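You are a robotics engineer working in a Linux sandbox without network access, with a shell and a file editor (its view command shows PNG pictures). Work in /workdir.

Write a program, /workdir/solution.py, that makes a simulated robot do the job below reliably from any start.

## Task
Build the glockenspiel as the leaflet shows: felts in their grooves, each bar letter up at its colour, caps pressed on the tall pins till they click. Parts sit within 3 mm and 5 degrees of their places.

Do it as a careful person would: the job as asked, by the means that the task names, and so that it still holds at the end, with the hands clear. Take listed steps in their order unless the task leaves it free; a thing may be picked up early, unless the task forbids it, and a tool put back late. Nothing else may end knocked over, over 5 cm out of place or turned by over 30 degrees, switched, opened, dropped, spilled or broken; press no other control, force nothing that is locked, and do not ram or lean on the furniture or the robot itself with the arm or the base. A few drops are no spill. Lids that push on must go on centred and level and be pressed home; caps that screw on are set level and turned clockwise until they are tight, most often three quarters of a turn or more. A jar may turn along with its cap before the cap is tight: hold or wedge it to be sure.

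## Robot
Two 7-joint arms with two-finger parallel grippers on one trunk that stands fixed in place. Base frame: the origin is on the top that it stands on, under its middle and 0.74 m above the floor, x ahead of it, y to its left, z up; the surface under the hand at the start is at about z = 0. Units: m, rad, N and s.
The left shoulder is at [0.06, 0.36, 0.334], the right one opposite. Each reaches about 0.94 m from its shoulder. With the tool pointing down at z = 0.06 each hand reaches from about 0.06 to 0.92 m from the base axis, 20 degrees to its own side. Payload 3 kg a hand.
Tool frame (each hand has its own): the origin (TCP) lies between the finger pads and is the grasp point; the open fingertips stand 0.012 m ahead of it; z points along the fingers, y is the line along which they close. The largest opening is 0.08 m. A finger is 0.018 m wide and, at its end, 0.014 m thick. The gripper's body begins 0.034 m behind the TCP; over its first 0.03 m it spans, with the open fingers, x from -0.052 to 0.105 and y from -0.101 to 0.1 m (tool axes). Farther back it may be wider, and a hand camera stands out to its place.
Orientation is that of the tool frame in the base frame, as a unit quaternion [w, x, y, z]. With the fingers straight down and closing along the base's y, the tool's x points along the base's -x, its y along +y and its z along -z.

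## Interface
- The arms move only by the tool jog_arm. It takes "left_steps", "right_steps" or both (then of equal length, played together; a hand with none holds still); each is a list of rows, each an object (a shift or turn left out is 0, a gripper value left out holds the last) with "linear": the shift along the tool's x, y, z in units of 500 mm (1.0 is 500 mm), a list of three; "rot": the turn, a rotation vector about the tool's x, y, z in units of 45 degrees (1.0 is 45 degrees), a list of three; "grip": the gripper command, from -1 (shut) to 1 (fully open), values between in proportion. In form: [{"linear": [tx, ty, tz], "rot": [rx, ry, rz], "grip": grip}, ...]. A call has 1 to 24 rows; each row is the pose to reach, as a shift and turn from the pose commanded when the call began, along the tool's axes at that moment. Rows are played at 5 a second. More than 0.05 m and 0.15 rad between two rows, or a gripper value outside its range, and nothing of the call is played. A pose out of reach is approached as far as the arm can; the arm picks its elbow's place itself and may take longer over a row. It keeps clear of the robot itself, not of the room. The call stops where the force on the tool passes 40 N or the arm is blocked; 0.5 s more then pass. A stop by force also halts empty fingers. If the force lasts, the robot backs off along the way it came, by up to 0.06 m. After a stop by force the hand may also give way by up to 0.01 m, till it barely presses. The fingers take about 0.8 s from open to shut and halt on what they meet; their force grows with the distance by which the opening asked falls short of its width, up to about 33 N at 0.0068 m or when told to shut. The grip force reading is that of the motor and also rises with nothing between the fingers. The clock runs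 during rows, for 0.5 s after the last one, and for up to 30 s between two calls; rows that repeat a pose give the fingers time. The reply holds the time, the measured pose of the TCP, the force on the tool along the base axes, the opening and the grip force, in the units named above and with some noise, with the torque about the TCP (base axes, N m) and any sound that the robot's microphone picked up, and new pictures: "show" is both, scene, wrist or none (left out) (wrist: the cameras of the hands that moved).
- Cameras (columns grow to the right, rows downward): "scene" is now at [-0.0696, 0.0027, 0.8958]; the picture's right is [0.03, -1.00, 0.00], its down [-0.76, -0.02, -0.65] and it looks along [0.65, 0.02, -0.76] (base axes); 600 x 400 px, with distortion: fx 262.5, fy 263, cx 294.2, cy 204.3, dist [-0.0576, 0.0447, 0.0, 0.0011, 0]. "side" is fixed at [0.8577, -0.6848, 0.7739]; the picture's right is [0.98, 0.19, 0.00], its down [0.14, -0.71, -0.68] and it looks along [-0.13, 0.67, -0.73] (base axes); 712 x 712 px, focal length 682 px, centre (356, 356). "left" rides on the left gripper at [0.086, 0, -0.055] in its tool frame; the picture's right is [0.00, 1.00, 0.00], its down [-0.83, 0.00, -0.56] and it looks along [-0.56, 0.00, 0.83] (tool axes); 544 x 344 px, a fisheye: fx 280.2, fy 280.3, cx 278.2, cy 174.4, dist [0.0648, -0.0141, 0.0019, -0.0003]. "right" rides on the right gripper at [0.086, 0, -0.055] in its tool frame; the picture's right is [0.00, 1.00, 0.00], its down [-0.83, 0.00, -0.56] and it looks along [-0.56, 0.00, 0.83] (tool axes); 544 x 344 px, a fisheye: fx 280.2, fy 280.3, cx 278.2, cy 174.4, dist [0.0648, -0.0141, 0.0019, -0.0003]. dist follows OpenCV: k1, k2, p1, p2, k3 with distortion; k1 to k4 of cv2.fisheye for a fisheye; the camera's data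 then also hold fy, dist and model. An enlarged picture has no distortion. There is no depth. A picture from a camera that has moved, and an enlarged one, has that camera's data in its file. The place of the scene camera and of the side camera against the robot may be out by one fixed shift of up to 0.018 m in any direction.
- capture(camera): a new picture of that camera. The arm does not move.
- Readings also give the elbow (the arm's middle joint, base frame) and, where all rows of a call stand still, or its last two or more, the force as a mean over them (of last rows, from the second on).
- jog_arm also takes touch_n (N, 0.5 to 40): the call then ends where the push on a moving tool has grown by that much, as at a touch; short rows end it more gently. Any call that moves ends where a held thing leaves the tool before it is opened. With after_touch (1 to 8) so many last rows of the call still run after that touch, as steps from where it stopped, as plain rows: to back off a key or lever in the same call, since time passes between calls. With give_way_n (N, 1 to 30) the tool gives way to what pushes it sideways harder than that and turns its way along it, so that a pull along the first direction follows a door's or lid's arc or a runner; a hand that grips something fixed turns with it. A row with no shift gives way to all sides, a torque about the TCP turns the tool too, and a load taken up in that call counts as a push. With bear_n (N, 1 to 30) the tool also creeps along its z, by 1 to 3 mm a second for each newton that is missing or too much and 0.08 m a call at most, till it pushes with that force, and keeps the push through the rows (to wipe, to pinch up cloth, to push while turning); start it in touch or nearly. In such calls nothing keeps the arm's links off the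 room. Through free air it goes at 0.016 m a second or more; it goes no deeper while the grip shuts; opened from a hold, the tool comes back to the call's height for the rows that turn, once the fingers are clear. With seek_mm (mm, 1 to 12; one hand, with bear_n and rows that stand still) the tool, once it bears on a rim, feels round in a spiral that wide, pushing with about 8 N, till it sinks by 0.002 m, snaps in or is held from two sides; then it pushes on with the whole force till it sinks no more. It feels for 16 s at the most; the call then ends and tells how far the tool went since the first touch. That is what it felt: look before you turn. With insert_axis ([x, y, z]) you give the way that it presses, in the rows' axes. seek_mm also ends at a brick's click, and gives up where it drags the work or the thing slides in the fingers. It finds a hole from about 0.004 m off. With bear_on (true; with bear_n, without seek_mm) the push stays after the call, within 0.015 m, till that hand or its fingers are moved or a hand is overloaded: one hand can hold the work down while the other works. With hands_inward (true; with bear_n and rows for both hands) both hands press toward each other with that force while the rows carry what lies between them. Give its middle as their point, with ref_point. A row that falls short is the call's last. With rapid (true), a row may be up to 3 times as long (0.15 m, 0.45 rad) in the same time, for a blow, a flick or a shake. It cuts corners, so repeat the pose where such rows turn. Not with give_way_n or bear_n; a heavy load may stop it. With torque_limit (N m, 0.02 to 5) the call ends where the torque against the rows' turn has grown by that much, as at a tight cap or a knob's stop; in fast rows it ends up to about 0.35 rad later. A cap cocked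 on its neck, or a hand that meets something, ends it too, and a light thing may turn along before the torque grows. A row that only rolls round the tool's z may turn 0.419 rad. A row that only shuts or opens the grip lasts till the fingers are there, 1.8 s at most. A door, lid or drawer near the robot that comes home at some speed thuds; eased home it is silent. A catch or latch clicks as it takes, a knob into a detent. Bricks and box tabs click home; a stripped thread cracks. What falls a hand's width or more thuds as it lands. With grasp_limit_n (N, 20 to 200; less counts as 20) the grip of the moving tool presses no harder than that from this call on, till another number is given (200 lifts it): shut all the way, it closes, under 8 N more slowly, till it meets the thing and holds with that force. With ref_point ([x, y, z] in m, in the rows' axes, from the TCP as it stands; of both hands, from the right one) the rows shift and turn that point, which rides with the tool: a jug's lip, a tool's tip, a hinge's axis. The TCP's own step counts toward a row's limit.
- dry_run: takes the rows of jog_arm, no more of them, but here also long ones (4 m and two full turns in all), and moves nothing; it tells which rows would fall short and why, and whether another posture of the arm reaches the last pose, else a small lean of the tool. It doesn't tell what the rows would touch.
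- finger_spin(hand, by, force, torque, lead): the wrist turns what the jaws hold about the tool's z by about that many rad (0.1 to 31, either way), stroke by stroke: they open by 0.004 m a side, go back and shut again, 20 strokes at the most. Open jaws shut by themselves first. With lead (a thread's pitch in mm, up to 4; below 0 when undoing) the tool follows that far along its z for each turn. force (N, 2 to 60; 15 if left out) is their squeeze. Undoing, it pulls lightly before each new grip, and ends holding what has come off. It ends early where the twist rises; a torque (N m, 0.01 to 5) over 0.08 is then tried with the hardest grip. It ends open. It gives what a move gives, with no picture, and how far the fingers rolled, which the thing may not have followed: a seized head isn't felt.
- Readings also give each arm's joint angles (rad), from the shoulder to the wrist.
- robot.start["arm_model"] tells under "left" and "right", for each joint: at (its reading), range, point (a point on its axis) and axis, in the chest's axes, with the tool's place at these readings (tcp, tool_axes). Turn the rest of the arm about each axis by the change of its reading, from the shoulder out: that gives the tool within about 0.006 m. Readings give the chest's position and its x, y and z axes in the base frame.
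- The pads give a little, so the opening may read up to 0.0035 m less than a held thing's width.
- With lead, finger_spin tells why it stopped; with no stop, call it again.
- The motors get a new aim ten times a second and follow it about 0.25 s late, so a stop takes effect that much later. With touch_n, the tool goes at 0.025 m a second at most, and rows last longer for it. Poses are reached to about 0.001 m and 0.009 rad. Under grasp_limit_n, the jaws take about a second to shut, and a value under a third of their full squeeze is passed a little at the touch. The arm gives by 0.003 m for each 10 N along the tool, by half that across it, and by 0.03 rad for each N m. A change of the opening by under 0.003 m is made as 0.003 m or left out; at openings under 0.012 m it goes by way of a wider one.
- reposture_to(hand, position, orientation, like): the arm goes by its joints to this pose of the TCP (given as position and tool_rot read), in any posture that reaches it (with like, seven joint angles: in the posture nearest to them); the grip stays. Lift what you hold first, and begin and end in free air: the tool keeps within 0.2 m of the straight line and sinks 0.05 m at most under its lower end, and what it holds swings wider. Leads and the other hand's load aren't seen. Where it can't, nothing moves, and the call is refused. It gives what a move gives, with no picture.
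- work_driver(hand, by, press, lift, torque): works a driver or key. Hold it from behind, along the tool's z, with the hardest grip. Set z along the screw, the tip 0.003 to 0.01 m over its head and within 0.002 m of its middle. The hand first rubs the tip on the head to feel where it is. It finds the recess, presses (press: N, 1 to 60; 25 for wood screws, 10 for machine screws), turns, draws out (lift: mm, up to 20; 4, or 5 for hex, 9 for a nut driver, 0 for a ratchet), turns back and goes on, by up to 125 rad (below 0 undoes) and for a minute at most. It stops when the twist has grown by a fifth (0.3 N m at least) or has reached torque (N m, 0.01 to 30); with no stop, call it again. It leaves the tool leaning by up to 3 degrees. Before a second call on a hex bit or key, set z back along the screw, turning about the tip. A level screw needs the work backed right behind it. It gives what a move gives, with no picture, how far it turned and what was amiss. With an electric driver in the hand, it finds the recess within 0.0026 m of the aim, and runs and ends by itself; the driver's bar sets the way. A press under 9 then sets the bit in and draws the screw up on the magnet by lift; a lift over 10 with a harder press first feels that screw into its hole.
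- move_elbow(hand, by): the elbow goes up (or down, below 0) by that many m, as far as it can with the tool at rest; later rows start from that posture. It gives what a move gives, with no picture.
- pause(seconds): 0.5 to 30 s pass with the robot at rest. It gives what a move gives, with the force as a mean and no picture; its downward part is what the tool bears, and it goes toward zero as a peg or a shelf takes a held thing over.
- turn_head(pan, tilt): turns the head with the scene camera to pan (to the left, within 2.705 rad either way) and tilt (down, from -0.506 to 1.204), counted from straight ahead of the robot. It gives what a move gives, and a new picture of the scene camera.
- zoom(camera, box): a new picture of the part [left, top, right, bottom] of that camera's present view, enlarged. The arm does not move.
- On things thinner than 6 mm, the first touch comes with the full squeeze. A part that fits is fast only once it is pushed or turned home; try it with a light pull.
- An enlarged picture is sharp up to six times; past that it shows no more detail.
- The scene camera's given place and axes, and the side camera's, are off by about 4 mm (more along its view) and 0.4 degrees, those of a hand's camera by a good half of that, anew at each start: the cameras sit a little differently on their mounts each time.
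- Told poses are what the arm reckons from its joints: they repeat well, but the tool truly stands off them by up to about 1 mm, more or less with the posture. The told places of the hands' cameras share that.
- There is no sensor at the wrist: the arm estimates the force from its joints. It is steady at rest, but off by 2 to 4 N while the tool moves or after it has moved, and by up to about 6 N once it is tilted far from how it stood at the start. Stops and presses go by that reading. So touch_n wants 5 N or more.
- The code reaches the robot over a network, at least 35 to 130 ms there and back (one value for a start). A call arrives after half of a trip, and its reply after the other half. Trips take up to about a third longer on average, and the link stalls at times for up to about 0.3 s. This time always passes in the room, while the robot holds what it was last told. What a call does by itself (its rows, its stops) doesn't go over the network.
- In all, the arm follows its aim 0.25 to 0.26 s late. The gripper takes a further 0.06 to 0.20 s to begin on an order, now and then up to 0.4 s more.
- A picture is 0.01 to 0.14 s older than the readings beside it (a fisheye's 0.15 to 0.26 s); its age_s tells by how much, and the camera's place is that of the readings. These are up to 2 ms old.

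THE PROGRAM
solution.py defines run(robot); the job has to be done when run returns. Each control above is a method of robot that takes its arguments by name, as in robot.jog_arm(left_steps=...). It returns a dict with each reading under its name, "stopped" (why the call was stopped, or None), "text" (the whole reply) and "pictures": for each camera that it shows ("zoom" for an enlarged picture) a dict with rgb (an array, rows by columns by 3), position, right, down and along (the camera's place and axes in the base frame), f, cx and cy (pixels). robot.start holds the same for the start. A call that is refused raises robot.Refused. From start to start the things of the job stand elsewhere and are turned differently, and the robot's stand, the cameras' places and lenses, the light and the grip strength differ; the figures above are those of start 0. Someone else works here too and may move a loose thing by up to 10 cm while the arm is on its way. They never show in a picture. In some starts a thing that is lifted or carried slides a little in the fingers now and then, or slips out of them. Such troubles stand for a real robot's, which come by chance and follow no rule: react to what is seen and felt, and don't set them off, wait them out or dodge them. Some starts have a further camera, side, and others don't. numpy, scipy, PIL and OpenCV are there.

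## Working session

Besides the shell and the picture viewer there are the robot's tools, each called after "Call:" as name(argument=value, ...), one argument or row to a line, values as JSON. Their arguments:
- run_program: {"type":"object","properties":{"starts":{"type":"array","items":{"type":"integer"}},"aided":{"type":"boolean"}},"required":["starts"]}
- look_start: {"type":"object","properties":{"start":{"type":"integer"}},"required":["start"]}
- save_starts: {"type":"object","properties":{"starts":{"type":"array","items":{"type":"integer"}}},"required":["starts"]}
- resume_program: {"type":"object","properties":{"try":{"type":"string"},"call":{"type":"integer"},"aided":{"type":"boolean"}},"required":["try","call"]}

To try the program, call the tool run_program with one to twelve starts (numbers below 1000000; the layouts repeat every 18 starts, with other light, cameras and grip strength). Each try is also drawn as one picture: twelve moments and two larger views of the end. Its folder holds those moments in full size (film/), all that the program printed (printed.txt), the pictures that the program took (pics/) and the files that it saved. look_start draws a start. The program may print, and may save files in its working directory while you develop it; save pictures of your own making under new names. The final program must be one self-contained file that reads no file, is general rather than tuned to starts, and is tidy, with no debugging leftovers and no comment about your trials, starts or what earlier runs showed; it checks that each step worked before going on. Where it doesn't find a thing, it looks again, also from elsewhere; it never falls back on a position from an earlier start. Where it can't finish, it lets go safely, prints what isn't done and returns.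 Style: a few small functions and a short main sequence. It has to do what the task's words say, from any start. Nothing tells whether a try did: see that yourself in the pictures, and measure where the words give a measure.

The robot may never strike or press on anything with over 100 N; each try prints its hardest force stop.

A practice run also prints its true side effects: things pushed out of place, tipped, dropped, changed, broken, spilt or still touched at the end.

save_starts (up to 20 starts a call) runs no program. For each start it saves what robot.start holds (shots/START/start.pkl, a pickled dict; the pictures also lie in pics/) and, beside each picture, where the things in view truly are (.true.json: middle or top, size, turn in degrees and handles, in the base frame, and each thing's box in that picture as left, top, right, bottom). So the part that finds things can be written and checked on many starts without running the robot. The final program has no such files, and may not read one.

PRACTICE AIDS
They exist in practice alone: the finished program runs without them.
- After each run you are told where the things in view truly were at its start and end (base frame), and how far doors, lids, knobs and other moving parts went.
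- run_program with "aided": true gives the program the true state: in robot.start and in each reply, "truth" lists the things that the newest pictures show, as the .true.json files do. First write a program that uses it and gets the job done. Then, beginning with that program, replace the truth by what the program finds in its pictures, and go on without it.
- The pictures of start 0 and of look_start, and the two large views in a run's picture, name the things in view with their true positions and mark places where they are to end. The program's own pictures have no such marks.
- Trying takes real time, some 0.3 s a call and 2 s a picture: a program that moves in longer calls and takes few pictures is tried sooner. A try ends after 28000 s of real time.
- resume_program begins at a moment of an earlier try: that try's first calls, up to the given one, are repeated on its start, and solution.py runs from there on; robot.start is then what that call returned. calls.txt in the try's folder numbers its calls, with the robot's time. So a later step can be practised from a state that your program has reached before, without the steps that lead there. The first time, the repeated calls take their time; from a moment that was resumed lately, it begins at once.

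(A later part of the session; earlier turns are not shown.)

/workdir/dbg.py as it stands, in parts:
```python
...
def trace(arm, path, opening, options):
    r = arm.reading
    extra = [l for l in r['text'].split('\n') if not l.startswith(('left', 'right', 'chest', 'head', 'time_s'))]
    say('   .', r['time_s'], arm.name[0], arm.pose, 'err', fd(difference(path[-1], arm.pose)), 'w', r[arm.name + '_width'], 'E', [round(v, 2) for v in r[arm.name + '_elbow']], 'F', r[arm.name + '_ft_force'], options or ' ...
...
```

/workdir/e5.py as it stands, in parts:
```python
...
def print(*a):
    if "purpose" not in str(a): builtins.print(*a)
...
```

```bash
cd /workdir && python3 tr.py 16_27 "cap of G" | cut -c1-170 | grep -v pinpoint | head -90
```

```text
the cap of G
  axis 179 0.01 next 0.3
 fit cap [111, 112] (642.6 119.1 63.1 | 179.68 89.60 0.31) 0.30
  local [ 47.3 109.9  24.9]
  axis 179 0.01 next 0.32
 fit cap [113, 114] (595.0 124.4 63.7 | 179.69 89.42 0.80) 0.34
  local [ -0.3 114.9  25.4]
  axis 180 0 next 0.32
 fit cap [115, 116] (586.7 125.6 63.7 | -172.63 89.99 7.73) 0.34
  local [ -8.7 116.   25.4]
  axis -77 -1 next 0.59
 fit cap [118, 119] (813.4 -361.1 8.3 | 0.01 -0.44 178.12) 0.77
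  local [ 221.9 -370.9  -29.9]
  plan (2.23, '(819.4 -361.1 17.3 | -0.00 0.00 0.00)', (0, 0.006, 0, 44))
  axis -170 -1 next 0.57
 fit cap [120, 121] (591.8 -280.4 20.7 | -0.01 2.43 179.57) 0.79
  local [-1.000e-01 -2.912e+02 -1.750e+01]
  plan (0.49, '(591.8 -280.4 29.7 | -45.00 0.00 0.00)', (315, 0, 0, 16))
   . 884.7 r (591.7 -279.0 30.0 | 15.06 0.02 -0.11) e[-0.14 0.18 -0.17] w 0.0119 E [0.28, -0.27, 0.56] F [-0.4, 0.4, 0.4] {'touch_n': 6} !! stopped in row 9: TOUCH
  axis -144 -1 next 0.57
 fit cap [122, 123] (591.2 -279.2 20.4 | -0.03 1.93 178.59) 0.75
  local [  -0.7 -290.1  -17.8]
  plan (0.49, '(591.2 -279.2 29.4 | -45.00 0.00 0.00)', (315, 0, 0, 16))
  axis -177 -1 next 0.56
 fit cap [124, 125] (590.9 -279.6 20.6 | -0.00 2.53 179.85) 0.77
  local [  -1.  -290.5  -17.6]
  plan (0.53, '(590.9 -279.6 29.6 | -45.00 0.00 0.00)', (315, 0, 0, 18))
  axis 179 -1 next 0.57
 fit cap [126, 127] (591.1 -279.6 20.5 | -0.00 2.36 -179.97) 0.76
  local [  -0.8 -290.5  -17.7]
  plan (0.69, '(591.1 -279.6 29.5 | -45.00 0.00 0.00)', (315, 0, 0, 28))
  axis -161 -1 next 0.57
 fit cap [128, 129] (591.4 -280.0 20.7 | -0.02 2.11 179.28) 0.79
  local [  -0.4 -290.9  -17.5]
  plan (0.49, '(591.4 -280.0 29.7 | -45.00 0.00 0.00)', (315, 0, 0, 16))
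 fit frame [130] (594.2 8.8 38.3 | -0.56 0.00 0.00) 0.31
  frame shift [-0.41 -0.64 0.00 | 0.00 0.00 -0.19]
  axis 168 -1 next 0.56
 fit cap [131, 132] (591.3 -280.0 20.6 | 0.01 1.99 -179.58) 0.79
  local [  -0.6 -290.9  -17.6]
  plan (0.67, '(591.3 -280.0 29.6 | -30.00 0.00 0.00)', (330, 0, 0, 31))
  axis -169 -1 next 0.57
 fit cap [133, 134] (591.4 -279.8 20.6 | -0.01 2.29 179.56) 0.79
  local [  -0.5 -290.6  -17.6]
  plan (0.59, '(591.4 -279.8 29.6 | -45.00 0.00 0.00)', (315, 0, 0, 22))
  axis -165 -1 next 0.55
 fit cap [135, 136] (591.7 -279.3 20.7 | -0.01 2.32 179.39) 0.78
  local [-2.000e-01 -2.901e+02 -1.750e+01]
  plan (0.68, '(591.7 -279.3 29.7 | -45.00 0.00 0.00)', (315, 0, 0, 27))
  axis -169 -1 next 0.54
 fit cap [137, 138] (592.2 -279.8 20.4 | -0.01 2.39 179.54) 0.72
  local [   0.3 -290.6  -17.8]
  plan (0.63, '(592.2 -279.8 29.4 | -30.00 0.00 0.00)', (330, 0, 0, 29))
   . 1067 r (592.8 -279.8 55.3 | -6.65 0.22 -0.13) e[0.44 -1.01 -4.90] w 0 E [0.27, -0.32, 0.58] F [-0.5, -0.5, -1.3]  !! stopped in row 4: the held thing left the tool
MISSED it has slipped out of the fingers
  axis -180 -1 next 0.54
 fit cap [140, 141] (592.1 -280.8 20.8 | 0.00 1.77 179.99) 0.79
  local [   0.3 -291.7  -17.4]
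  plan (0.72, '(592.1 -280.8 29.8 | -30.00 0.00 0.00)', (330, 0, 0, 34))
  axis -139 -1 next 0.54
 fit cap [142, 143] (591.0 -280.2 20.4 | -0.00 0.38 179.67) 0.74
  local [  -0.9 -291.   -17.8]
  plan (0.39, '(591.0 -280.2 29.4 | -45.00 0.00 0.00)', (315, 0, 0, 10))
  axis -162 -1 next 0.56
 fit cap [144, 145] (590.6 -279.6 20.7 | -0.01 2.01 179.36) 0.78
  local [  -1.3 -290.5  -17.5]
  plan (0.52, '(590.6 -279.6 29.7 | -30.00 0.00 0.00)', (330, 0, 0, 22))
 fit frame [146] (594.0 8.7 38.3 | -0.60 0.00 0.00) 0.30
  frame shift [-0.63 -0.80 0.00 | 0.00 0.00 -0.23]
  axis -168 -1 next 0.55
 fit cap [147, 148] (591.6 -279.9 20.8 | -0.01 2.15 179.53) 0.80
  local [  -0.3 -290.7  -17.4]
  plan (0.58, '(591.6 -279.9 29.8 | -30.00 0.00 0.00)', (330, 0, 0, 26))
  axis -159 -1 next 0.58
 fit cap [149, 150] (591.3 -280.7 20.2 | -0.02 2.13 179.20) 0.74
  local [  -0.5 -291.5  -18. ]
  plan (0.43, '(591.3 -280.7 29.2 | -30.00 0.00 0.00)', (330, 0, 0, 17))
  axis 165 -1 next 0.55
 fit cap [151, 152] (592.3 -279.4 20.8 | -0.00 1.34 -179.63) 0.80
  local [   0.5 -290.3  -17.4]
  plan (0.73, '(592.3 -279.4 29.8 | -30.00 0.00 0.00)', (330, 0, 0, 35))
  axis 146 -1 next 0.54
 fit cap [153, 154] (591.2 -279.7 20.4 | 0.01 1.35 -179.10) 0.74
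  local [  -0.6 -290.6  -17.8]
  plan (0.68, '(591.2 -279.7 29.4 | -45.00 0.00 0.00)', (315, 0, 0, 27))
  axis 162 -1 next 0.55
 fit cap [155, 156] (591.7 -279.8 20.5 | 0.01 1.55 -179.50) 0.77
  local [-2.000e-01 -2.907e+02 -1.770e+01]
  plan (0.64, '(591.7 -279.8 29.5 | -45.00 0.00 0.00)', (315, 0, 0, 25))
  axis -152 -1 next 0.54
```

```bash
cd /workdir && python3 tr.py 16_27 "cap of A" "cap of B"| cut -c1-200 | grep -v "pinpoint\|axis" | head -70; grep -n "view 110" -A22 runs/016_start27/trace.txt | grep "fit cap" | cut -c1-100
```

```text
the cap of B
 fit cap [69, 70] (808.3 391.7 8.1 | -0.00 -0.44 0.80) 0.81
  local [211.9 383.1 -30.1]
  plan (3.23, '(814.3 391.7 17.1 | -0.00 0.00 0.00)', (0, 0.006, 0, 104))
 fit cap [71, 72] (597.0 299.0 20.4 | -0.00 0.15 -0.37) 0.92
  local [  0.8 290.  -17.8]
  plan (0.0, '(597.0 299.0 29.4 | -0.00 0.00 0.00)', (0, 0, 0, 0))
 fit cap [73] (559.6 99.7 86.1 | -0.24 -2.31 -0.24) 0.79
  in hand (-0.3 -0.0 -10.1 | -0.00 -2.23 0.00) (0.0 0.0 -9.0 | 0.00 0.00 0.00)
MISSED it has shifted in the fingers
 fit cap [75, 76] (595.9 299.3 20.4 | -0.00 0.71 -0.37) 0.92
  local [ -0.3 290.3 -17.9]
  plan (0.0, '(595.9 299.3 29.4 | -0.00 0.00 0.00)', (0, 0, 0, 0))
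 fit cap [77] (560.3 99.2 83.8 | -0.08 -1.55 0.04) 0.78
  in hand (-0.0 -0.0 -9.1 | -0.00 -1.18 -0.00) (0.0 0.0 -9.0 | 0.00 0.00 0.00)
  depth [-0.00680092  0.02998574 -5.64197442]
   . 542.9 l (560.0 99.1 77.3 | 0.00 0.46 0.00) e[0.04 -0.01 -5.50] w 0.0133 E [0.29, 0.35, 0.56] F [-1.5, 0.2, 0.4] {'bear_n': 30, 'seek_mm': 3} !! went: [-0.0008, 0.0002, -0.0031] / heard: snap / st
  depth [  0.0577416    0.01155308 -11.14529854]
 fit cap [78, 79] (559.2 99.1 70.1 | -0.13 0.55 -0.27) 0.72
  cap off [-0.6  0.1 -0.7]

the cap of A
 fit cap [81, 82] (770.8 355.2 19.1 | 4.24 88.80 -4.24) 0.86
  local [174.4 346.6 -19.2]
  plan (0.09, '(770.8 355.2 25.1 | 8.49 0.00 0.00)', (0, 0, np.float64(0.0), 2))
 fit cap [83, 84] (596.0 298.7 18.9 | -70.69 87.47 -9.52) 0.91
  local [-2.000e-01  2.897e+02 -1.940e+01]
 fit cap [85, 86] (598.0 294.7 20.6 | -0.00 0.06 -0.00) 0.95
  local [  1.8 285.7 -17.6]
  plan (0.12, '(598.0 294.7 29.6 | 15.00 0.00 0.00)', (15, 0, 0, 3))
   . 615.2 l (572.8 154.3 100.1 | 5.73 -0.22 -0.13) e[14.87 91.22 5.81] w 0 E [0.28, 0.38, 0.58] F [-1.0, 0.6, -1.7]  !! stopped in row 4: the held thing left the tool
MISSED it has slipped out of the fingers
 fit cap [88, 89] (582.8 218.3 19.8 | -44.05 89.93 179.05) 0.09
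  local [-13.2 209.2 -18.5]
 fit cap [90, 91] (817.4 237.9 6.9 | 172.20 89.54 -88.75) 0.91
  local [221.3 229.4 -31.3]
  plan (3.23, '(817.4 237.9 13.7 | 5.96 -1.93 -0.52)', (105, 0, np.float64(0.7), 29))
 fit cap [92, 93] (594.1 296.7 19.0 | -116.53 89.40 -71.61) 0.88
  local [ -2.1 287.7 -19.3]
 fit cap [94, 95] (599.4 294.7 20.1 | 0.00 0.79 0.04) 0.92
  local [  3.1 285.8 -18.2]
  plan (0.32, '(599.4 294.7 29.1 | 30.00 0.00 0.00)', (30, 0, 0, 10))
MISSED it has shifted in the fingers
 fit frame [96] (594.6 9.5 38.3 | -0.37 0.00 0.00) 0.41
  frame shift [-0.98 0.47 0.00 | 0.00 0.00 -0.24]
 fit cap [98, 99] (595.6 298.9 20.5 | -0.00 0.41 -0.17) 0.93
  local [ -0.9 289.4 -17.8]
  plan (0.0, '(595.6 298.9 29.5 | -0.00 0.00 0.00)', (0, 0, 0, 0))
 fit cap [100] (558.7 63.7 86.0 | 0.02 -0.74 0.01) 0.95
  in hand (-0.3 -0.1 -9.5 | 0.00 -0.77 -0.00) (0.0 0.0 -9.0 | 0.00 0.00 0.00)
  depth [ 0.13364888 -0.57255581 -5.61109783]
   . 731.3 l (557.0 63.7 70.4 | -0.57 -0.34 0.23) e[-0.38 0.50 -12.80] w 0.0139 E [0.31, 0.35, 0.54] F [-0.9, 0.4, -1.3] {'bear_n': 30, 'seek_mm': 3} !! went: [-0.0009, 0.0005, -0.0108] / heard: snap 
MISSED it has shifted in the fingers
   . 732.4 l (556.6 63.2 120.4 | -0.46 -0.34 0.23) e[-0.39 -0.50 0.10] w 0.0139 E [0.29, 0.36, 0.57] F [-1.5, 0.2, -1.2]  !! heard: pop
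 fit cap [102, 103] (596.8 298.5 20.4 | 0.00 -0.47 -0.16) 0.93
  local [  0.4 289.  -17.9]
  plan (0.03, '(596.8 298.5 29.4 | 0.00 0.00 0.00)', (0, 0, 0, 2))
MISSED it has shifted in the fingers
 fit cap [105, 106] (596.4 299.2 20.4 | -0.00 0.04 -0.34) 0.93
  local [ -0.  289.8 -17.9]
  plan (0.0, '(596.4 299.2 29.4 | 0.00 0.00 0.00)', (0, 0, 0, 0))
 fit cap [107] (557.8 63.3 85.9 | -0.05 -0.82 0.15) 0.96
  in hand (-0.2 -0.1 -9.1 | 0.00 -0.64 0.00) (0.0 0.0 -9.0 | 0.00 0.00 0.00)
   . 790.4 l (557.9 63.7 87.2 | -0.46 1.14 -0.23) e[0.60 -0.11 4.81] w 0.0133 E [0.31, 0.37, 0.54] F [-1.0, 0.3, -0.2] {'touch_n': 6} !! stopped in row 8: TOUCH
  depth [ 0.57544061 -0.15007564 -1.19511163]
   . 793.1 l (557.3 63.7 77.0 | -0.57 0.57 -0.35) e[-0.40 0.04 -10.21] w 0.0133 E [0.32, 0.37, 0.54] F [-2.4, 0.7, -0.2] {'bear_n': 30, 'seek_mm': 3} !! went: [-0.0009, 0.0, -0.0099] / heard: snap / s
  depth [  0.06624705  -0.17151232 -11.3977737 ]
 fit cap [108, 109] (556.8 63.7 70.0 | -0.37 0.34 -0.17) 0.69
  cap off [-0.1 -0.  -0.8]

1598- fit cap [110] (644.1 123.8 65.3 | 0.00 0.00 0.00) 0.82
1599- fit cap [110] (601.3 124.9 65.3 | 0.00 0.00 0.00) 0.73
1600- fit cap [110] (589.5 125.0 65.3 | 0.00 0.00 0.00) 0.72
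1601- fit cap [110] (588.1 159.4 65.3 | 0.00 0.00 0.00) 0.61
1602- fit cap [110] (596.9 90.5 65.3 | 0.00 0.00 0.00) 0.60
1603- fit cap [110] (635.1 159.1 65.3 | 0.00 0.00 0.00) 0.58
1604- fit cap [110] (652.0 54.9 65.3 | 0.00 0.00 0.00) 0.58
1605- fit cap [110] (647.2 89.4 65.3 | 0.00 0.00 0.00) 0.56
1606- fit cap [110] (603.2 159.3 65.3 | 0.00 0.00 0.00) 0.53
1613- fit cap [111, 112] (642.6 119.1 63.1 | 179.68 89.60 0.31) 0.30
```

```bash
cd /workdir && python3 show.py 16_27 2 1.25 87r 110r 88r 89r && python3 - <<'E'
from PIL import Image
im=Image.open('/workdir/tmp/m1.png'); print(im.size); 
E
```

```text
(1360, 1360)
```

View /workdir/tmp/m1.png

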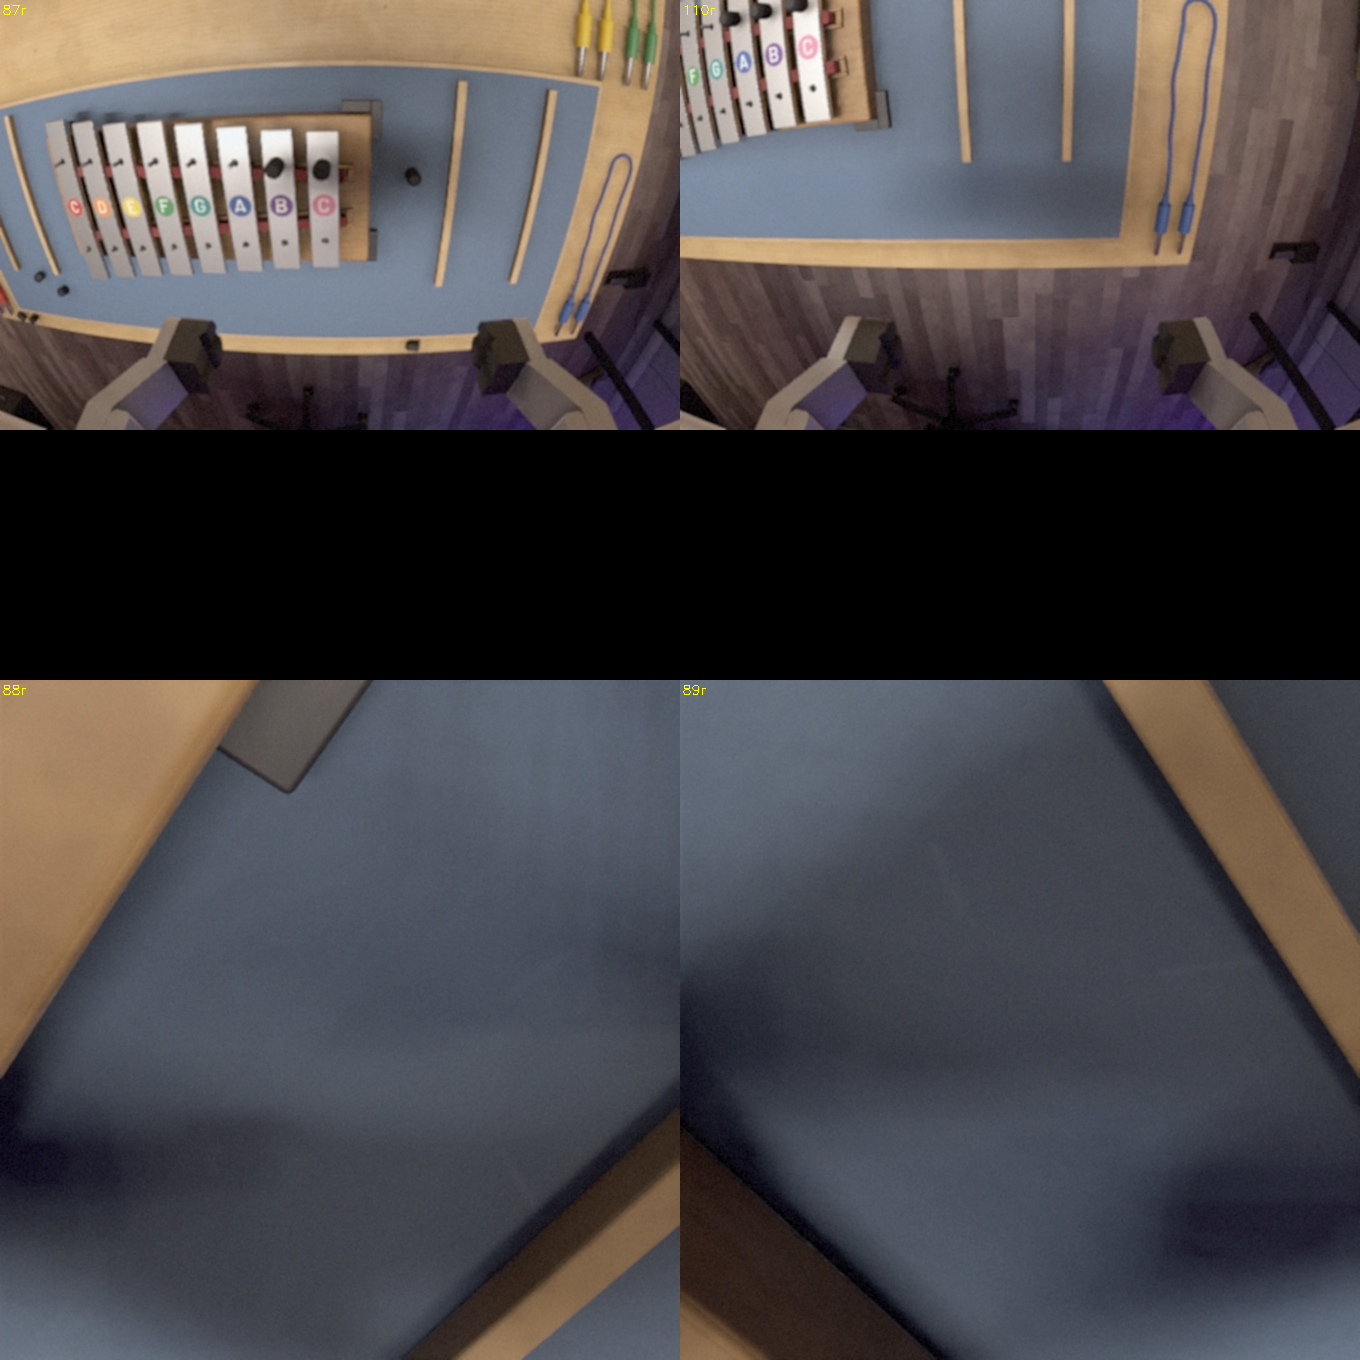

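```bash
cd /workdir && python3 tr.py 16_35 "cap of high C" "cap of B" "cap of A" "cap of G" "cap of F" "cap of E" "cap of D" | grep -v "pinpoint\|  local\|depth\|in hand" | sed -e 's/ E \[[^]]*\]//' -e 's/np.float64//' | cut -c1-150 | awk '/^  axis/{a=$0;next} /^ fit cap/{print $0 a; a=""; next} {print}' | head -150
```

```text
the cap of high C
 fit cap [57, 58] (759.1 211.9 19.2 | -0.00 1.37 -0.27) 0.87  axis 11 1 next 0.61
  plan (0.07, '(759.1 211.9 28.2 | 15.00 0.00 0.00)', (15, 0, 0, 0))
 fit cap [59] (562.3 138.0 84.8 | -0.05 0.26 -0.14) 0.59
   . 415.3 l (561.9 136.9 76.6 | -0.35 -1.15 0.23) e[-0.83 -0.43 -4.19] w 0.0127 F [-0.6, 1.5, 1.7] {'bear_n': 30, 'seek_mm': 3} !! went: [-0.0009, 0.
 fit cap [60, 61] (561.9 137.3 69.5 | -0.04 0.86 -0.52) 0.71
  cap off [-0.6 -0.4 -0.5]

the cap of B
 fit cap [63, 64] (790.5 304.5 17.6 | 56.38 88.93 -11.38) 0.77  axis 68 0.02 next 0.6
  plan (1.73, '(790.5 304.5 24.2 | 67.76 0.00 0.00)', (0, 0, (0.6), 45))
 fit cap [65, 66] (596.6 302.3 18.2 | -68.67 87.50 -7.37) 0.90  axis -61 0.04 next 0.58
 fit cap [67, 68] (598.5 299.3 19.5 | -0.00 0.58 -0.62) 0.89  axis 47 1 next 0.67
  plan (0.03, '(598.5 299.3 28.5 | 0.00 0.00 0.00)', (0, 0, 0, 2))
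 fit cap [69] (559.3 102.8 85.7 | -0.29 0.33 -0.37) 0.75
   . 500.3 l (560.9 100.6 87.0 | -0.23 -0.34 0.12) e[-0.00 -0.56 5.68] w 0.0133 F [1.0, 1.4, 2.1] {'touch_n': 6} !! stopped in row 6: TOUCH
   . 503.3 l (560.0 101.1 76.8 | -0.58 -0.69 0.35) e[-0.96 0.48 -10.20] w 0.0131 F [-0.2, 1.4, 1.8] {'bear_n': 30, 'seek_mm': 3} !! went: [-0.001, 0.0
 fit cap [70, 71] (560.3 101.5 69.1 | -0.04 0.80 -0.39) 0.64
  cap off [-0.2 -0.2 -0.9]

the cap of A
 fit cap [73, 74] (792.7 346.7 17.8 | 91.70 88.38 -1.70) 0.84  axis 93 0.03 next 0.68
  plan (0.86, '(792.7 346.7 24.2 | 93.40 0.00 0.00)', (0, 0, (0.4), 0))
 fit cap [75, 76] (590.4 299.7 17.9 | -66.20 86.42 -4.36) 0.87  axis -62 0.06 next 0.58
 fit cap [77, 78] (599.2 299.3 19.6 | -0.00 0.85 -0.62) 0.90  axis 36 1 next 0.7
  plan (0.02, '(599.2 299.3 28.6 | -0.00 0.00 0.00)', (0, 0, 0, 1))
 fit cap [79] (558.8 66.7 84.0 | 0.16 0.45 -0.00) 0.57
   . 596.1 l (559.2 64.8 76.4 | -0.34 -1.03 0.12) e[0.57 -0.13 -4.40] w 0.0129 F [-0.7, 1.4, 2.5] {'bear_n': 30, 'seek_mm': 3} !! went: [-0.0003, 0.00
 fit cap [80, 81] (558.0 66.0 69.1 | -0.04 0.69 -0.55) 0.65
  cap off [-0.4  0.3 -0.8]

the cap of G
 fit cap [83, 84] (778.9 252.9 17.6 | 141.22 88.85 -6.22) 0.65  axis 147 0.02 next 0.48
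  plan (4.56, '(773.1 254.7 24.2 | 162.44 0.00 0.00)', (15, 0.006, (0.6), 2))
 fit cap [85, 86] (595.1 305.0 18.0 | 107.77 89.71 153.27) 0.88  axis -45 -0 next 0.61
 fit cap [87, 88] (599.4 299.5 19.3 | -0.00 0.22 -0.65) 0.87  axis 72 1 next 0.64
  plan (0.03, '(599.4 299.5 28.3 | 0.00 0.00 0.00)', (0, 0, 0, 2))
MISSED it has shifted in the fingers
 fit cap [90, 91] (596.1 302.5 19.4 | -0.01 1.18 -0.80) 0.85  axis 34 1 next 0.61
  plan (0.0, '(596.1 302.5 28.4 | 0.00 0.00 0.00)', (0, 0, 0, 0))
 fit cap [92] (555.6 30.6 83.9 | -0.28 0.23 0.26) 0.65
   . 715.1 l (556.1 29.3 76.9 | 0.12 -1.37 -0.23) e[-0.63 -0.22 -4.09] w 0.0129 F [-0.6, 2.0, -0.5] {'bear_n': 30, 'seek_mm': 3} !! went: [-0.0007, 0.
 fit cap [93, 94] (556.2 30.1 69.2 | -0.04 0.80 -0.50) 0.67
  cap off [-0.2  0.4 -0.7]

the cap of F
 fit cap [96, 97] (814.7 -184.8 6.6 | -167.36 88.66 167.36) 0.85  axis 25 -0.02 next 0.59
  plan (3.49, '(817.7 -184.3 13.6 | 10.28 -4.00 0.19)', (345, 0.003, (1.0), 4))
 fit cap [98, 99] (590.4 -276.4 18.9 | -136.84 89.85 -178.16) 0.86  axis 41 -0 next 0.54
 fit cap [100, 101] (595.5 -276.2 20.3 | -0.00 0.79 -0.36) 0.90  axis 24 1 next 0.71
  plan (1.22, '(595.5 -276.2 29.3 | -0.00 0.00 0.00)', (0, 0, 0, 73))
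 fit cap [102] (553.4 -8.0 84.0 | -0.16 -0.53 0.08) 0.80
   . 801.5 r (552.5 -8.0 87.3 | -0.11 0.92 -0.00) e[0.58 0.44 5.19] w 0.0129 F [0.1, -1.3, 0.0] {'touch_n': 6} !! stopped in row 7: TOUCH
   . 805.3 r (551.2 -8.0 76.9 | -0.11 0.23 0.23) e[-1.13 -0.00 -10.42] w 0.0131 F [2.2, 1.0, 1.8] {'bear_n': 30, 'seek_mm': 3} !! went: [-0.0011, -0.0
 fit cap [103, 104] (551.7 -8.0 69.6 | 0.02 0.77 -0.26) 0.70
  cap off [-0.4  0.3 -0.9]

the cap of E
 fit cap [106, 107] (744.0 -408.1 6.9 | -42.13 88.90 15.19) 0.84  axis -57 0.02 next 0.49
  plan (4.44, '(744.1 -411.1 12.9 | -87.33 0.00 0.00)', (330, 0.003, 0, 0))
   . 843.8 r (596.4 -279.3 25.8 | 29.80 0.00 0.00) e[-0.59 -0.28 0.29] w 0.0121 F [0.9, 0.2, 1.7] {'touch_n': 6} !! stopped in row 9: TOUCH
 fit cap [108, 109] (592.4 -282.0 18.6 | -165.85 89.99 165.85) 0.81  axis 28 -0 next 0.53
  plan (1.35, '(592.4 -282.0 24.8 | 28.31 0.00 0.00)', (0, 0, (0.2), 60))
 fit cap [110, 111] (593.7 -279.4 18.7 | 76.55 89.85 13.45) 0.84  axis 63 0 next 0.53
 fit cap [112, 113] (595.8 -276.3 19.8 | -0.01 0.92 -0.82) 0.87  axis 42 1 next 0.64
  plan (1.29, '(595.8 -276.3 28.8 | 15.00 0.00 0.00)', (15, 0, 0, 73))
 fit cap [114] (550.2 -44.2 84.8 | 0.19 -1.07 0.02) 0.76
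MISSED it has shifted in the fingers
 fit cap [116, 117] (644.5 -286.5 19.7 | -13.66 89.87 18.12) 0.53  axis -32 0 next 0.43
 fit cap [118, 119] (741.6 -294.9 18.9 | -130.91 88.13 -3.14) 0.78  axis -128 0.03 next 0.59
  plan (1.46, '(741.6 -294.9 24.9 | -37.77 0.00 0.00)', (90, 0, 0, 46))
 fit cap [120, 121] (594.0 -280.7 18.9 | -105.37 89.55 -164.63) 0.78  axis 59 -0.01 next 0.54
 fit frame [122] (592.8 9.9 38.0 | 0.01 0.00 0.00) 0.25
  frame shift [-1.19 0.18 0.00 | 0.00 0.00 -0.01]
 fit cap [123, 124] (596.4 -275.9 20.2 | 0.00 0.57 0.06) 0.89  axis -6 1 next 0.69
  plan (0.02, '(596.4 -275.9 29.2 | -0.00 0.00 0.00)', (0, 0, 0, 1))
MISSED it has shifted in the fingers
 fit cap [126, 127] (645.6 -286.2 18.7 | 164.18 89.71 -164.18) 0.81  axis -32 -0 next 0.52
  plan (0.43, '(645.6 -286.2 24.8 | -31.65 0.00 0.00)', (0, 0, (0.1), 8))
   . 1041 r (594.9 -280.2 41.8 | 60.16 -0.10 -0.06) e[0.45 -0.61 16.19] w 0.012 F [0.0, -0.5, 1.7] {'touch_n': 6} !! stopped in row 6: TOUCH
 fit cap [128, 129] (594.0 -279.2 20.0 | 0.00 -0.17 -0.50) 0.63  axis 109 1 next 0.43
  plan (0.07, '(594.0 -279.2 29.0 | 0.00 0.00 0.00)', (0, 0, 0, 4))
MISSED the fingers shut to 18 mm
 fit cap [131, 132] (594.1 -279.6 19.3 | 0.00 -0.14 -0.12) 0.53  axis 138 1 next 0.4
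 fit cap [133, 134] (648.7 -63.2 62.2 | -2.78 89.70 177.47) 0.35  axis 180 -0.01 next 0.29
 fit cap [135, 136] (648.5 -99.6 62.8 | -1.95 88.33 -179.52) 0.36  axis 178 -0.03 next 0.35
 fit cap [138, 139] (836.0 -287.6 6.6 | 43.60 89.02 -179.96) 0.87  axis -136 -0.02 next 0.64
  plan (4.03, '(836.0 -287.6 14.7 | -46.51 -2.47 3.14)', (90, 0, (2.1), 72))
   . 1124 r (595.9 -279.7 57.0 | 149.68 -2.20 2.85) e[0.09 0.24 29.43] w 0.0151 F [2.5, -0.7, 3.5] {'touch_n': 6} !! stopped in row 3: TOUCH
 fit cap [140, 141] (593.7 -279.3 20.4 | -0.00 0.36 -0.18) 0.65  axis 27 1 next 0.51
  plan (0.39, '(593.7 -279.3 29.4 | 75.00 0.00 0.00)', (75, 0, 0, 1))
 fit cap [142] (551.5 -43.8 85.4 | -0.38 -1.92 0.60) 0.49
 fit cap [143, 144] (594.1 -280.7 19.9 | -0.00 -0.13 0.27) 0.68  axis -115 1 next 0.48
  plan (0.67, '(594.1 -280.7 28.9 | 90.00 0.00 0.00)', (90, 0, 0, 13))
   . 1179 r (594.8 -280.4 40.8 | 89.84 0.32 -0.16) e[0.36 -0.70 11.81] w 0.0211 F [2.1, 2.7, 0.7] {'touch_n': 7} !! stopped in row 5: TOUCH
MISSED the fingers met something on their way
 fit cap [146, 147] (602.8 -292.6 20.1 | -0.01 1.06 -0.56) 0.78  axis 28 1 next 0.57
  plan (3.09, '(602.8 -292.6 29.1 | -45.00 0.00 0.00)', (315, 0, 0, 172))
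 fit cap [148] (550.5 -44.4 85.7 | -0.34 -1.13 0.51) 0.71
   . 1206 r (551.2 -44.1 87.1 | 0.23 1.38 -0.23) e[0.07 0.26 4.71] w 0.013 F [0.7, -0.4, 2.6] {'touch_n': 6} !! stopped in row 7: TOUCH
   . 1208 r (551.0 -44.2 78.6 | 0.23 1.03 0.12) e[0.00 -0.07 -8.50] w 0.0133 F [2.8, 1.2, 0.8] {'bear_n': 30, 'seek_mm': 3} !! went: [-0.0004, -0.0002
 fit frame [149] (592.7 9.0 38.0 | -0.27 0.00 0.00) 0.28
  frame shift [-1.31 -0.76 0.00 | 0.00 0.00 -0.29]
 fit cap [150, 151] (549.6 -43.8 69.6 | 0.03 0.73 -0.12) 0.67
  cap off [-0.4  0.5 -0.9]

the cap of D
 fit cap [153, 154] (644.1 -248.4 19.2 | 168.86 89.35 10.04) 0.50  axis 159 0.01 next 0.49
 fit cap [155, 156] (653.5 -64.7 63.9 | 179.47 89.99 -179.47) 0.38  axis -1 -0 next 0.38
 fit cap [157, 158] (657.1 8.5 62.4 | -179.65 88.01 -0.90) 0.40  axis -179 0.03 next 0.38
 fit cap [160, 161] (651.7 52.1 63.1 | -179.91 89.40 0.09) 0.37  axis 180 0.01 next 0.31
 fit cap [162, 163] (645.0 122.3 62.1 | -179.61 88.80 0.72) 0.34  axis 180 0.02 next 0.31
 fit cap [164, 165] (599.2 122.5 63.1 | -179.62 89.93 179.62) 0.35  axis 1 -0 next 0.34
 fit cap [167, 168] (643.2 -28.3 64.2 | -179.52 89.89 179.52) 0.34  axis 1 -0 next 0.3
 fit cap [169, 170] (639.1 44.0 63.6 | -179.87 89.92 179.87) 0.36  axis 0 -0 next 0.34
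 fit cap [171, 172] (516.6 -141.0 19.0 | 89.97 88.80 178.95) 0.39  axis -89 -0.02 next 0.37
 fit cap [174, 175] (641.9 14.6 62.3 | 179.42 89.90 -179.42) 0.35  axis -1 -0 next 0.34
 fit cap [176, 177] (638.0 87.1 63.1 | -0.16 89.25 0.16) 0.29  axis 0 0.01 next 0.24
 fit cap [178, 179] (766.7 454.5 7.3 | 2.61 89.60 179.74) 0.42  axis -177 -0.01 next 0.29
 fit cap [181, 182] (666.1 -138.4 18.8 | 0.65 87.71 178.57) 0.40  axis -178 -0.04 next 0.38
 fit cap [183, 184] (644.6 -248.6 18.7 | 144.41 88.88 -9.41) 0.64  axis 154 0.02 next 0.48
  plan (7.08, '(645.0 -254.6 24.8 | -86.17 0.00 0.00)', (120, 0.006, (0.1), 98))
   . 1403 r (588.0 -279.6 41.4 | 179.89 0.34 -0.11) e[0.14 -0.66 15.83] w 0.0173 F [-0.1, 1.1, 0.6] {'touch_n': 6} !! stopped in row 6: TOUCH
 fit cap [185, 186] (593.3 -280.9 19.9 | -0.01 -0.47 1.41) 0.60  axis -108 1 next 0.42
  plan (0.09, '(593.3 -280.9 28.9 | -15.00 0.00 0.00)', (345, 0, 0, 1))
MISSED the fingers shut to 17 mm
 fit cap [188, 189] (523.2 -63.7 63.9 | -179.95 89.95 179.95) 0.34  axis 0 -0 next 0.34
 fit cap [190, 191] (633.1 -129.1 44.4 | 2.64 89.97 -2.64) 0.44  axis 5 0 next 0.35
 fit cap [192, 193] (593.6 -280.8 19.4 | 0.00 -0.44 -0.03) 0.56  axis 176 1 next 0.43
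 fit cap [195, 196] (652.2 -98.6 62.6 | 179.40 89.57 -0.66) 0.33  axis -180 0.01 next 0.32
 fit cap [197, 198] (668.6 -162.2 18.9 | -1.62 88.41 1.62) 0.40  axis -3 0.03 next 0.36
 fit cap [199, 200] (670.7 -141.3 19.0 | -90.26 89.94 -179.74) 0.44  axis 89 -0 next 0.39
 fit cap [202, 203] (619.1 152.9 45.6 | 1.48 89.65 -179.49) 0.38  axis -179 -0.01 next 0.33
 fit cap [204, 205] (629.6 152.6 45.1 | -179.16 89.94 0.57) 0.39  axis -180 0 next 0.37
 fit cap [206, 207] (595.4 91.5 63.1 | -179.73 89.73 179.73) 0.35  axis 1 -0 next 0.34
 fit cap [209, 210] (549.7 -43.9 67.5 | 0.00 1.36 179.85) 0.55  axis -174 -1 next 0.46
 fit cap [211, 212] (643.0 -131.9 45.9 | 2.01 89.45 -178.29) 0.45  axis -180 -0.01 next 0.4
 fit cap [213, 214] (551.8 -8.1 66.9 | 0.00 1.78 -179.88) 0.54  axis 176 -1 next 0.48
 fit cap [216, 217] (630.9 122.5 62.9 | 0.99 89.05 -0.99) 0.36  axis 2 0.02 next 0.35
 fit cap [218, 219] (648.4 -20.3 64.1 | 0.12 88.57 179.63) 0.35  axis -180 -0.02 next 0.35
 fit cap [220, 221] (558.5 127.5 62.6 | -5.77 89.31 173.57) 0.37  axis -179 -0.01 next 0.28
 fit cap [223, 224] (649.6 8.6 62.9 | -0.55 89.75 0.55) 0.32  axis -1 0 next 0.31
 fit cap [225, 226] (647.1 -26.1 62.5 | -178.22 89.91 0.28) 0.30  axis -179 0 next 0.3
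 fit cap [227, 228] (593.3 -280.7 19.9 | 0.00 -0.90 -0.59) 0.60  axis 147 1 next 0.38
  plan (0.07, '(593.3 -280.7 28.9 | 15.00 0.00 0.00)', (15, 0, 0, 0))
MISSED the fingers shut to 18 mm
 fit cap [230, 231] (637.2 -67.5 63.9 | -179.37 88.65 -0.56) 0.35  axis -179 0.02 next 0.34
 fit cap [232, 233] (536.4 -97.9 62.3 | 179.75 89.85 -1.05) 0.33  axis -179 0 next 0.31
 fit cap [234, 235] (638.3 -99.2 63.5 | -179.27 89.55 179.27) 0.40  axis 1 -0.01 next 0.37
 fit cap [237, 238] (639.2 8.6 63.3 | -179.77 88.86 179.77) 0.38  axis 0 -0.02 next 0.35
```

```bash
cd /workdir && python3 show.py 16_35 3 0.75 116 117 125r 153 154 152r 128 129 115r
```

```text
(no output)
```

View /workdir/tmp/m1.png

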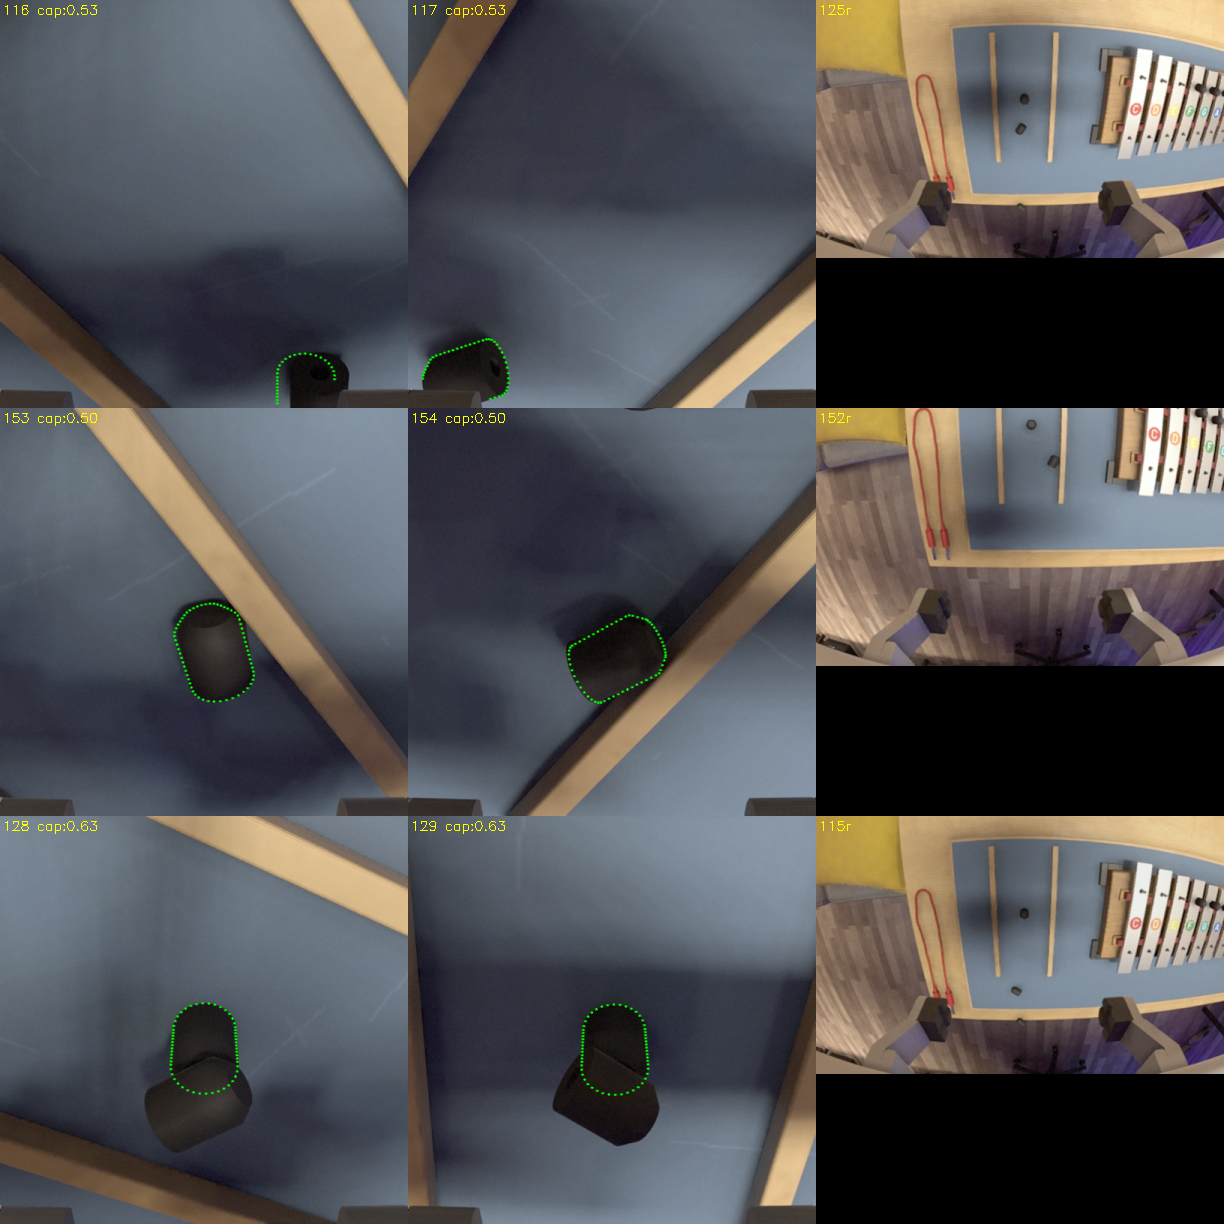

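```bash
cd /workdir && python3 - <<'E'
import re,glob,numpy as np
rows=[]
for f in sorted(glob.glob('runs/016*/trace.txt')+glob.glob('runs/010*/trace.txt')):
    t=open(f).read()
    for m in re.finditer(r'pinpoint (\S+)\n  axis.*\n fit cap \[(\d+), \d+\] \((.*?)\|.* (\S+)\n',t):
        rows.append((float(m[4]),float(m[1]),f.split('/')[1][1:3]+'_'+f.split('start')[1].split('/')[0],int(m[2]),m[3]))
print(len(rows))
H=np.histogram2d([r[0] for r in rows],[r[1] for r in rows],[np.r_[0,np.arange(.3,.81,.05),1],np.r_[-1,np.arange(0.1,.56,.05),1]])
print('      ',np.round(H[2][:-1],2))
for a,r in zip(H[1],H[0]): print(round(a,2),r.astype(int))
for r in sorted(rows):
    if 0.43<r[0]<0.64: print(r)
E
```

```text
296
       [-1.    0.1   0.15  0.2   0.25  0.3   0.35  0.4   0.45  0.5   0.55]
0.0 [2 0 0 0 0 0 1 0 0 0 0]
0.3 [0 0 0 0 1 0 4 5 0 0 0]
0.35 [0 1 2 1 1 3 9 3 0 0 0]
0.4 [0 1 1 0 1 3 2 0 0 0 0]
0.45 [0 0 0 0 1 0 0 0 1 0 0]
0.5 [1 0 0 0 0 1 2 1 0 0 0]
0.55 [0 0 0 1 2 0 0 0 0 2 0]
0.6 [0 0 0 0 0 0 0 0 1 3 0]
0.65 [0 0 0 0 0 0 1 0 2 5 0]
0.7 [0 0 0 0 0 1 0 5 4 4 1]
0.75 [ 0  0  0  0  0  1  3  9  8 15  1]
0.8 [  0   0   0   0   1   2   3   8  32 130   3]
(0.44, 0.29, '16_35', 190, '633.1 -129.1 44.4 ')
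(0.44, 0.35, '16_35', 199, '670.7 -141.3 19.0 ')
(0.45, 0.29, '16_35', 211, '643.0 -131.9 45.9 ')
(0.49, 0.46, '10_14', 93, '725.3 -451.4 7.5 ')
(0.5, 0.37, '16_35', 153, '644.1 -248.4 19.2 ')
(0.5, 0.37, '16_35', 260, '553.7 28.3 67.3 ')
(0.53, 0.07, '16_35', 116, '644.5 -286.5 19.7 ')
(0.53, 0.44, '16_35', 131, '594.1 -279.6 19.3 ')
(0.54, 0.33, '16_35', 213, '551.8 -8.1 66.9 ')
(0.55, 0.26, '16_35', 209, '549.7 -43.9 67.5 ')
(0.56, 0.51, '16_35', 192, '593.6 -280.8 19.4 ')
(0.59, 0.22, '16_35', 257, '649.9 -162.1 18.9 ')
(0.59, 0.3, '16_35', 264, '555.7 64.3 67.2 ')
(0.59, 0.55, '16_35', 241, '593.5 -280.8 19.6 ')
(0.6, 0.55, '16_35', 185, '593.3 -280.9 19.9 ')
(0.6, 0.55, '16_35', 227, '593.3 -280.7 19.9 ')
(0.63, 0.48, '16_35', 128, '594.0 -279.2 20.0 ')
```

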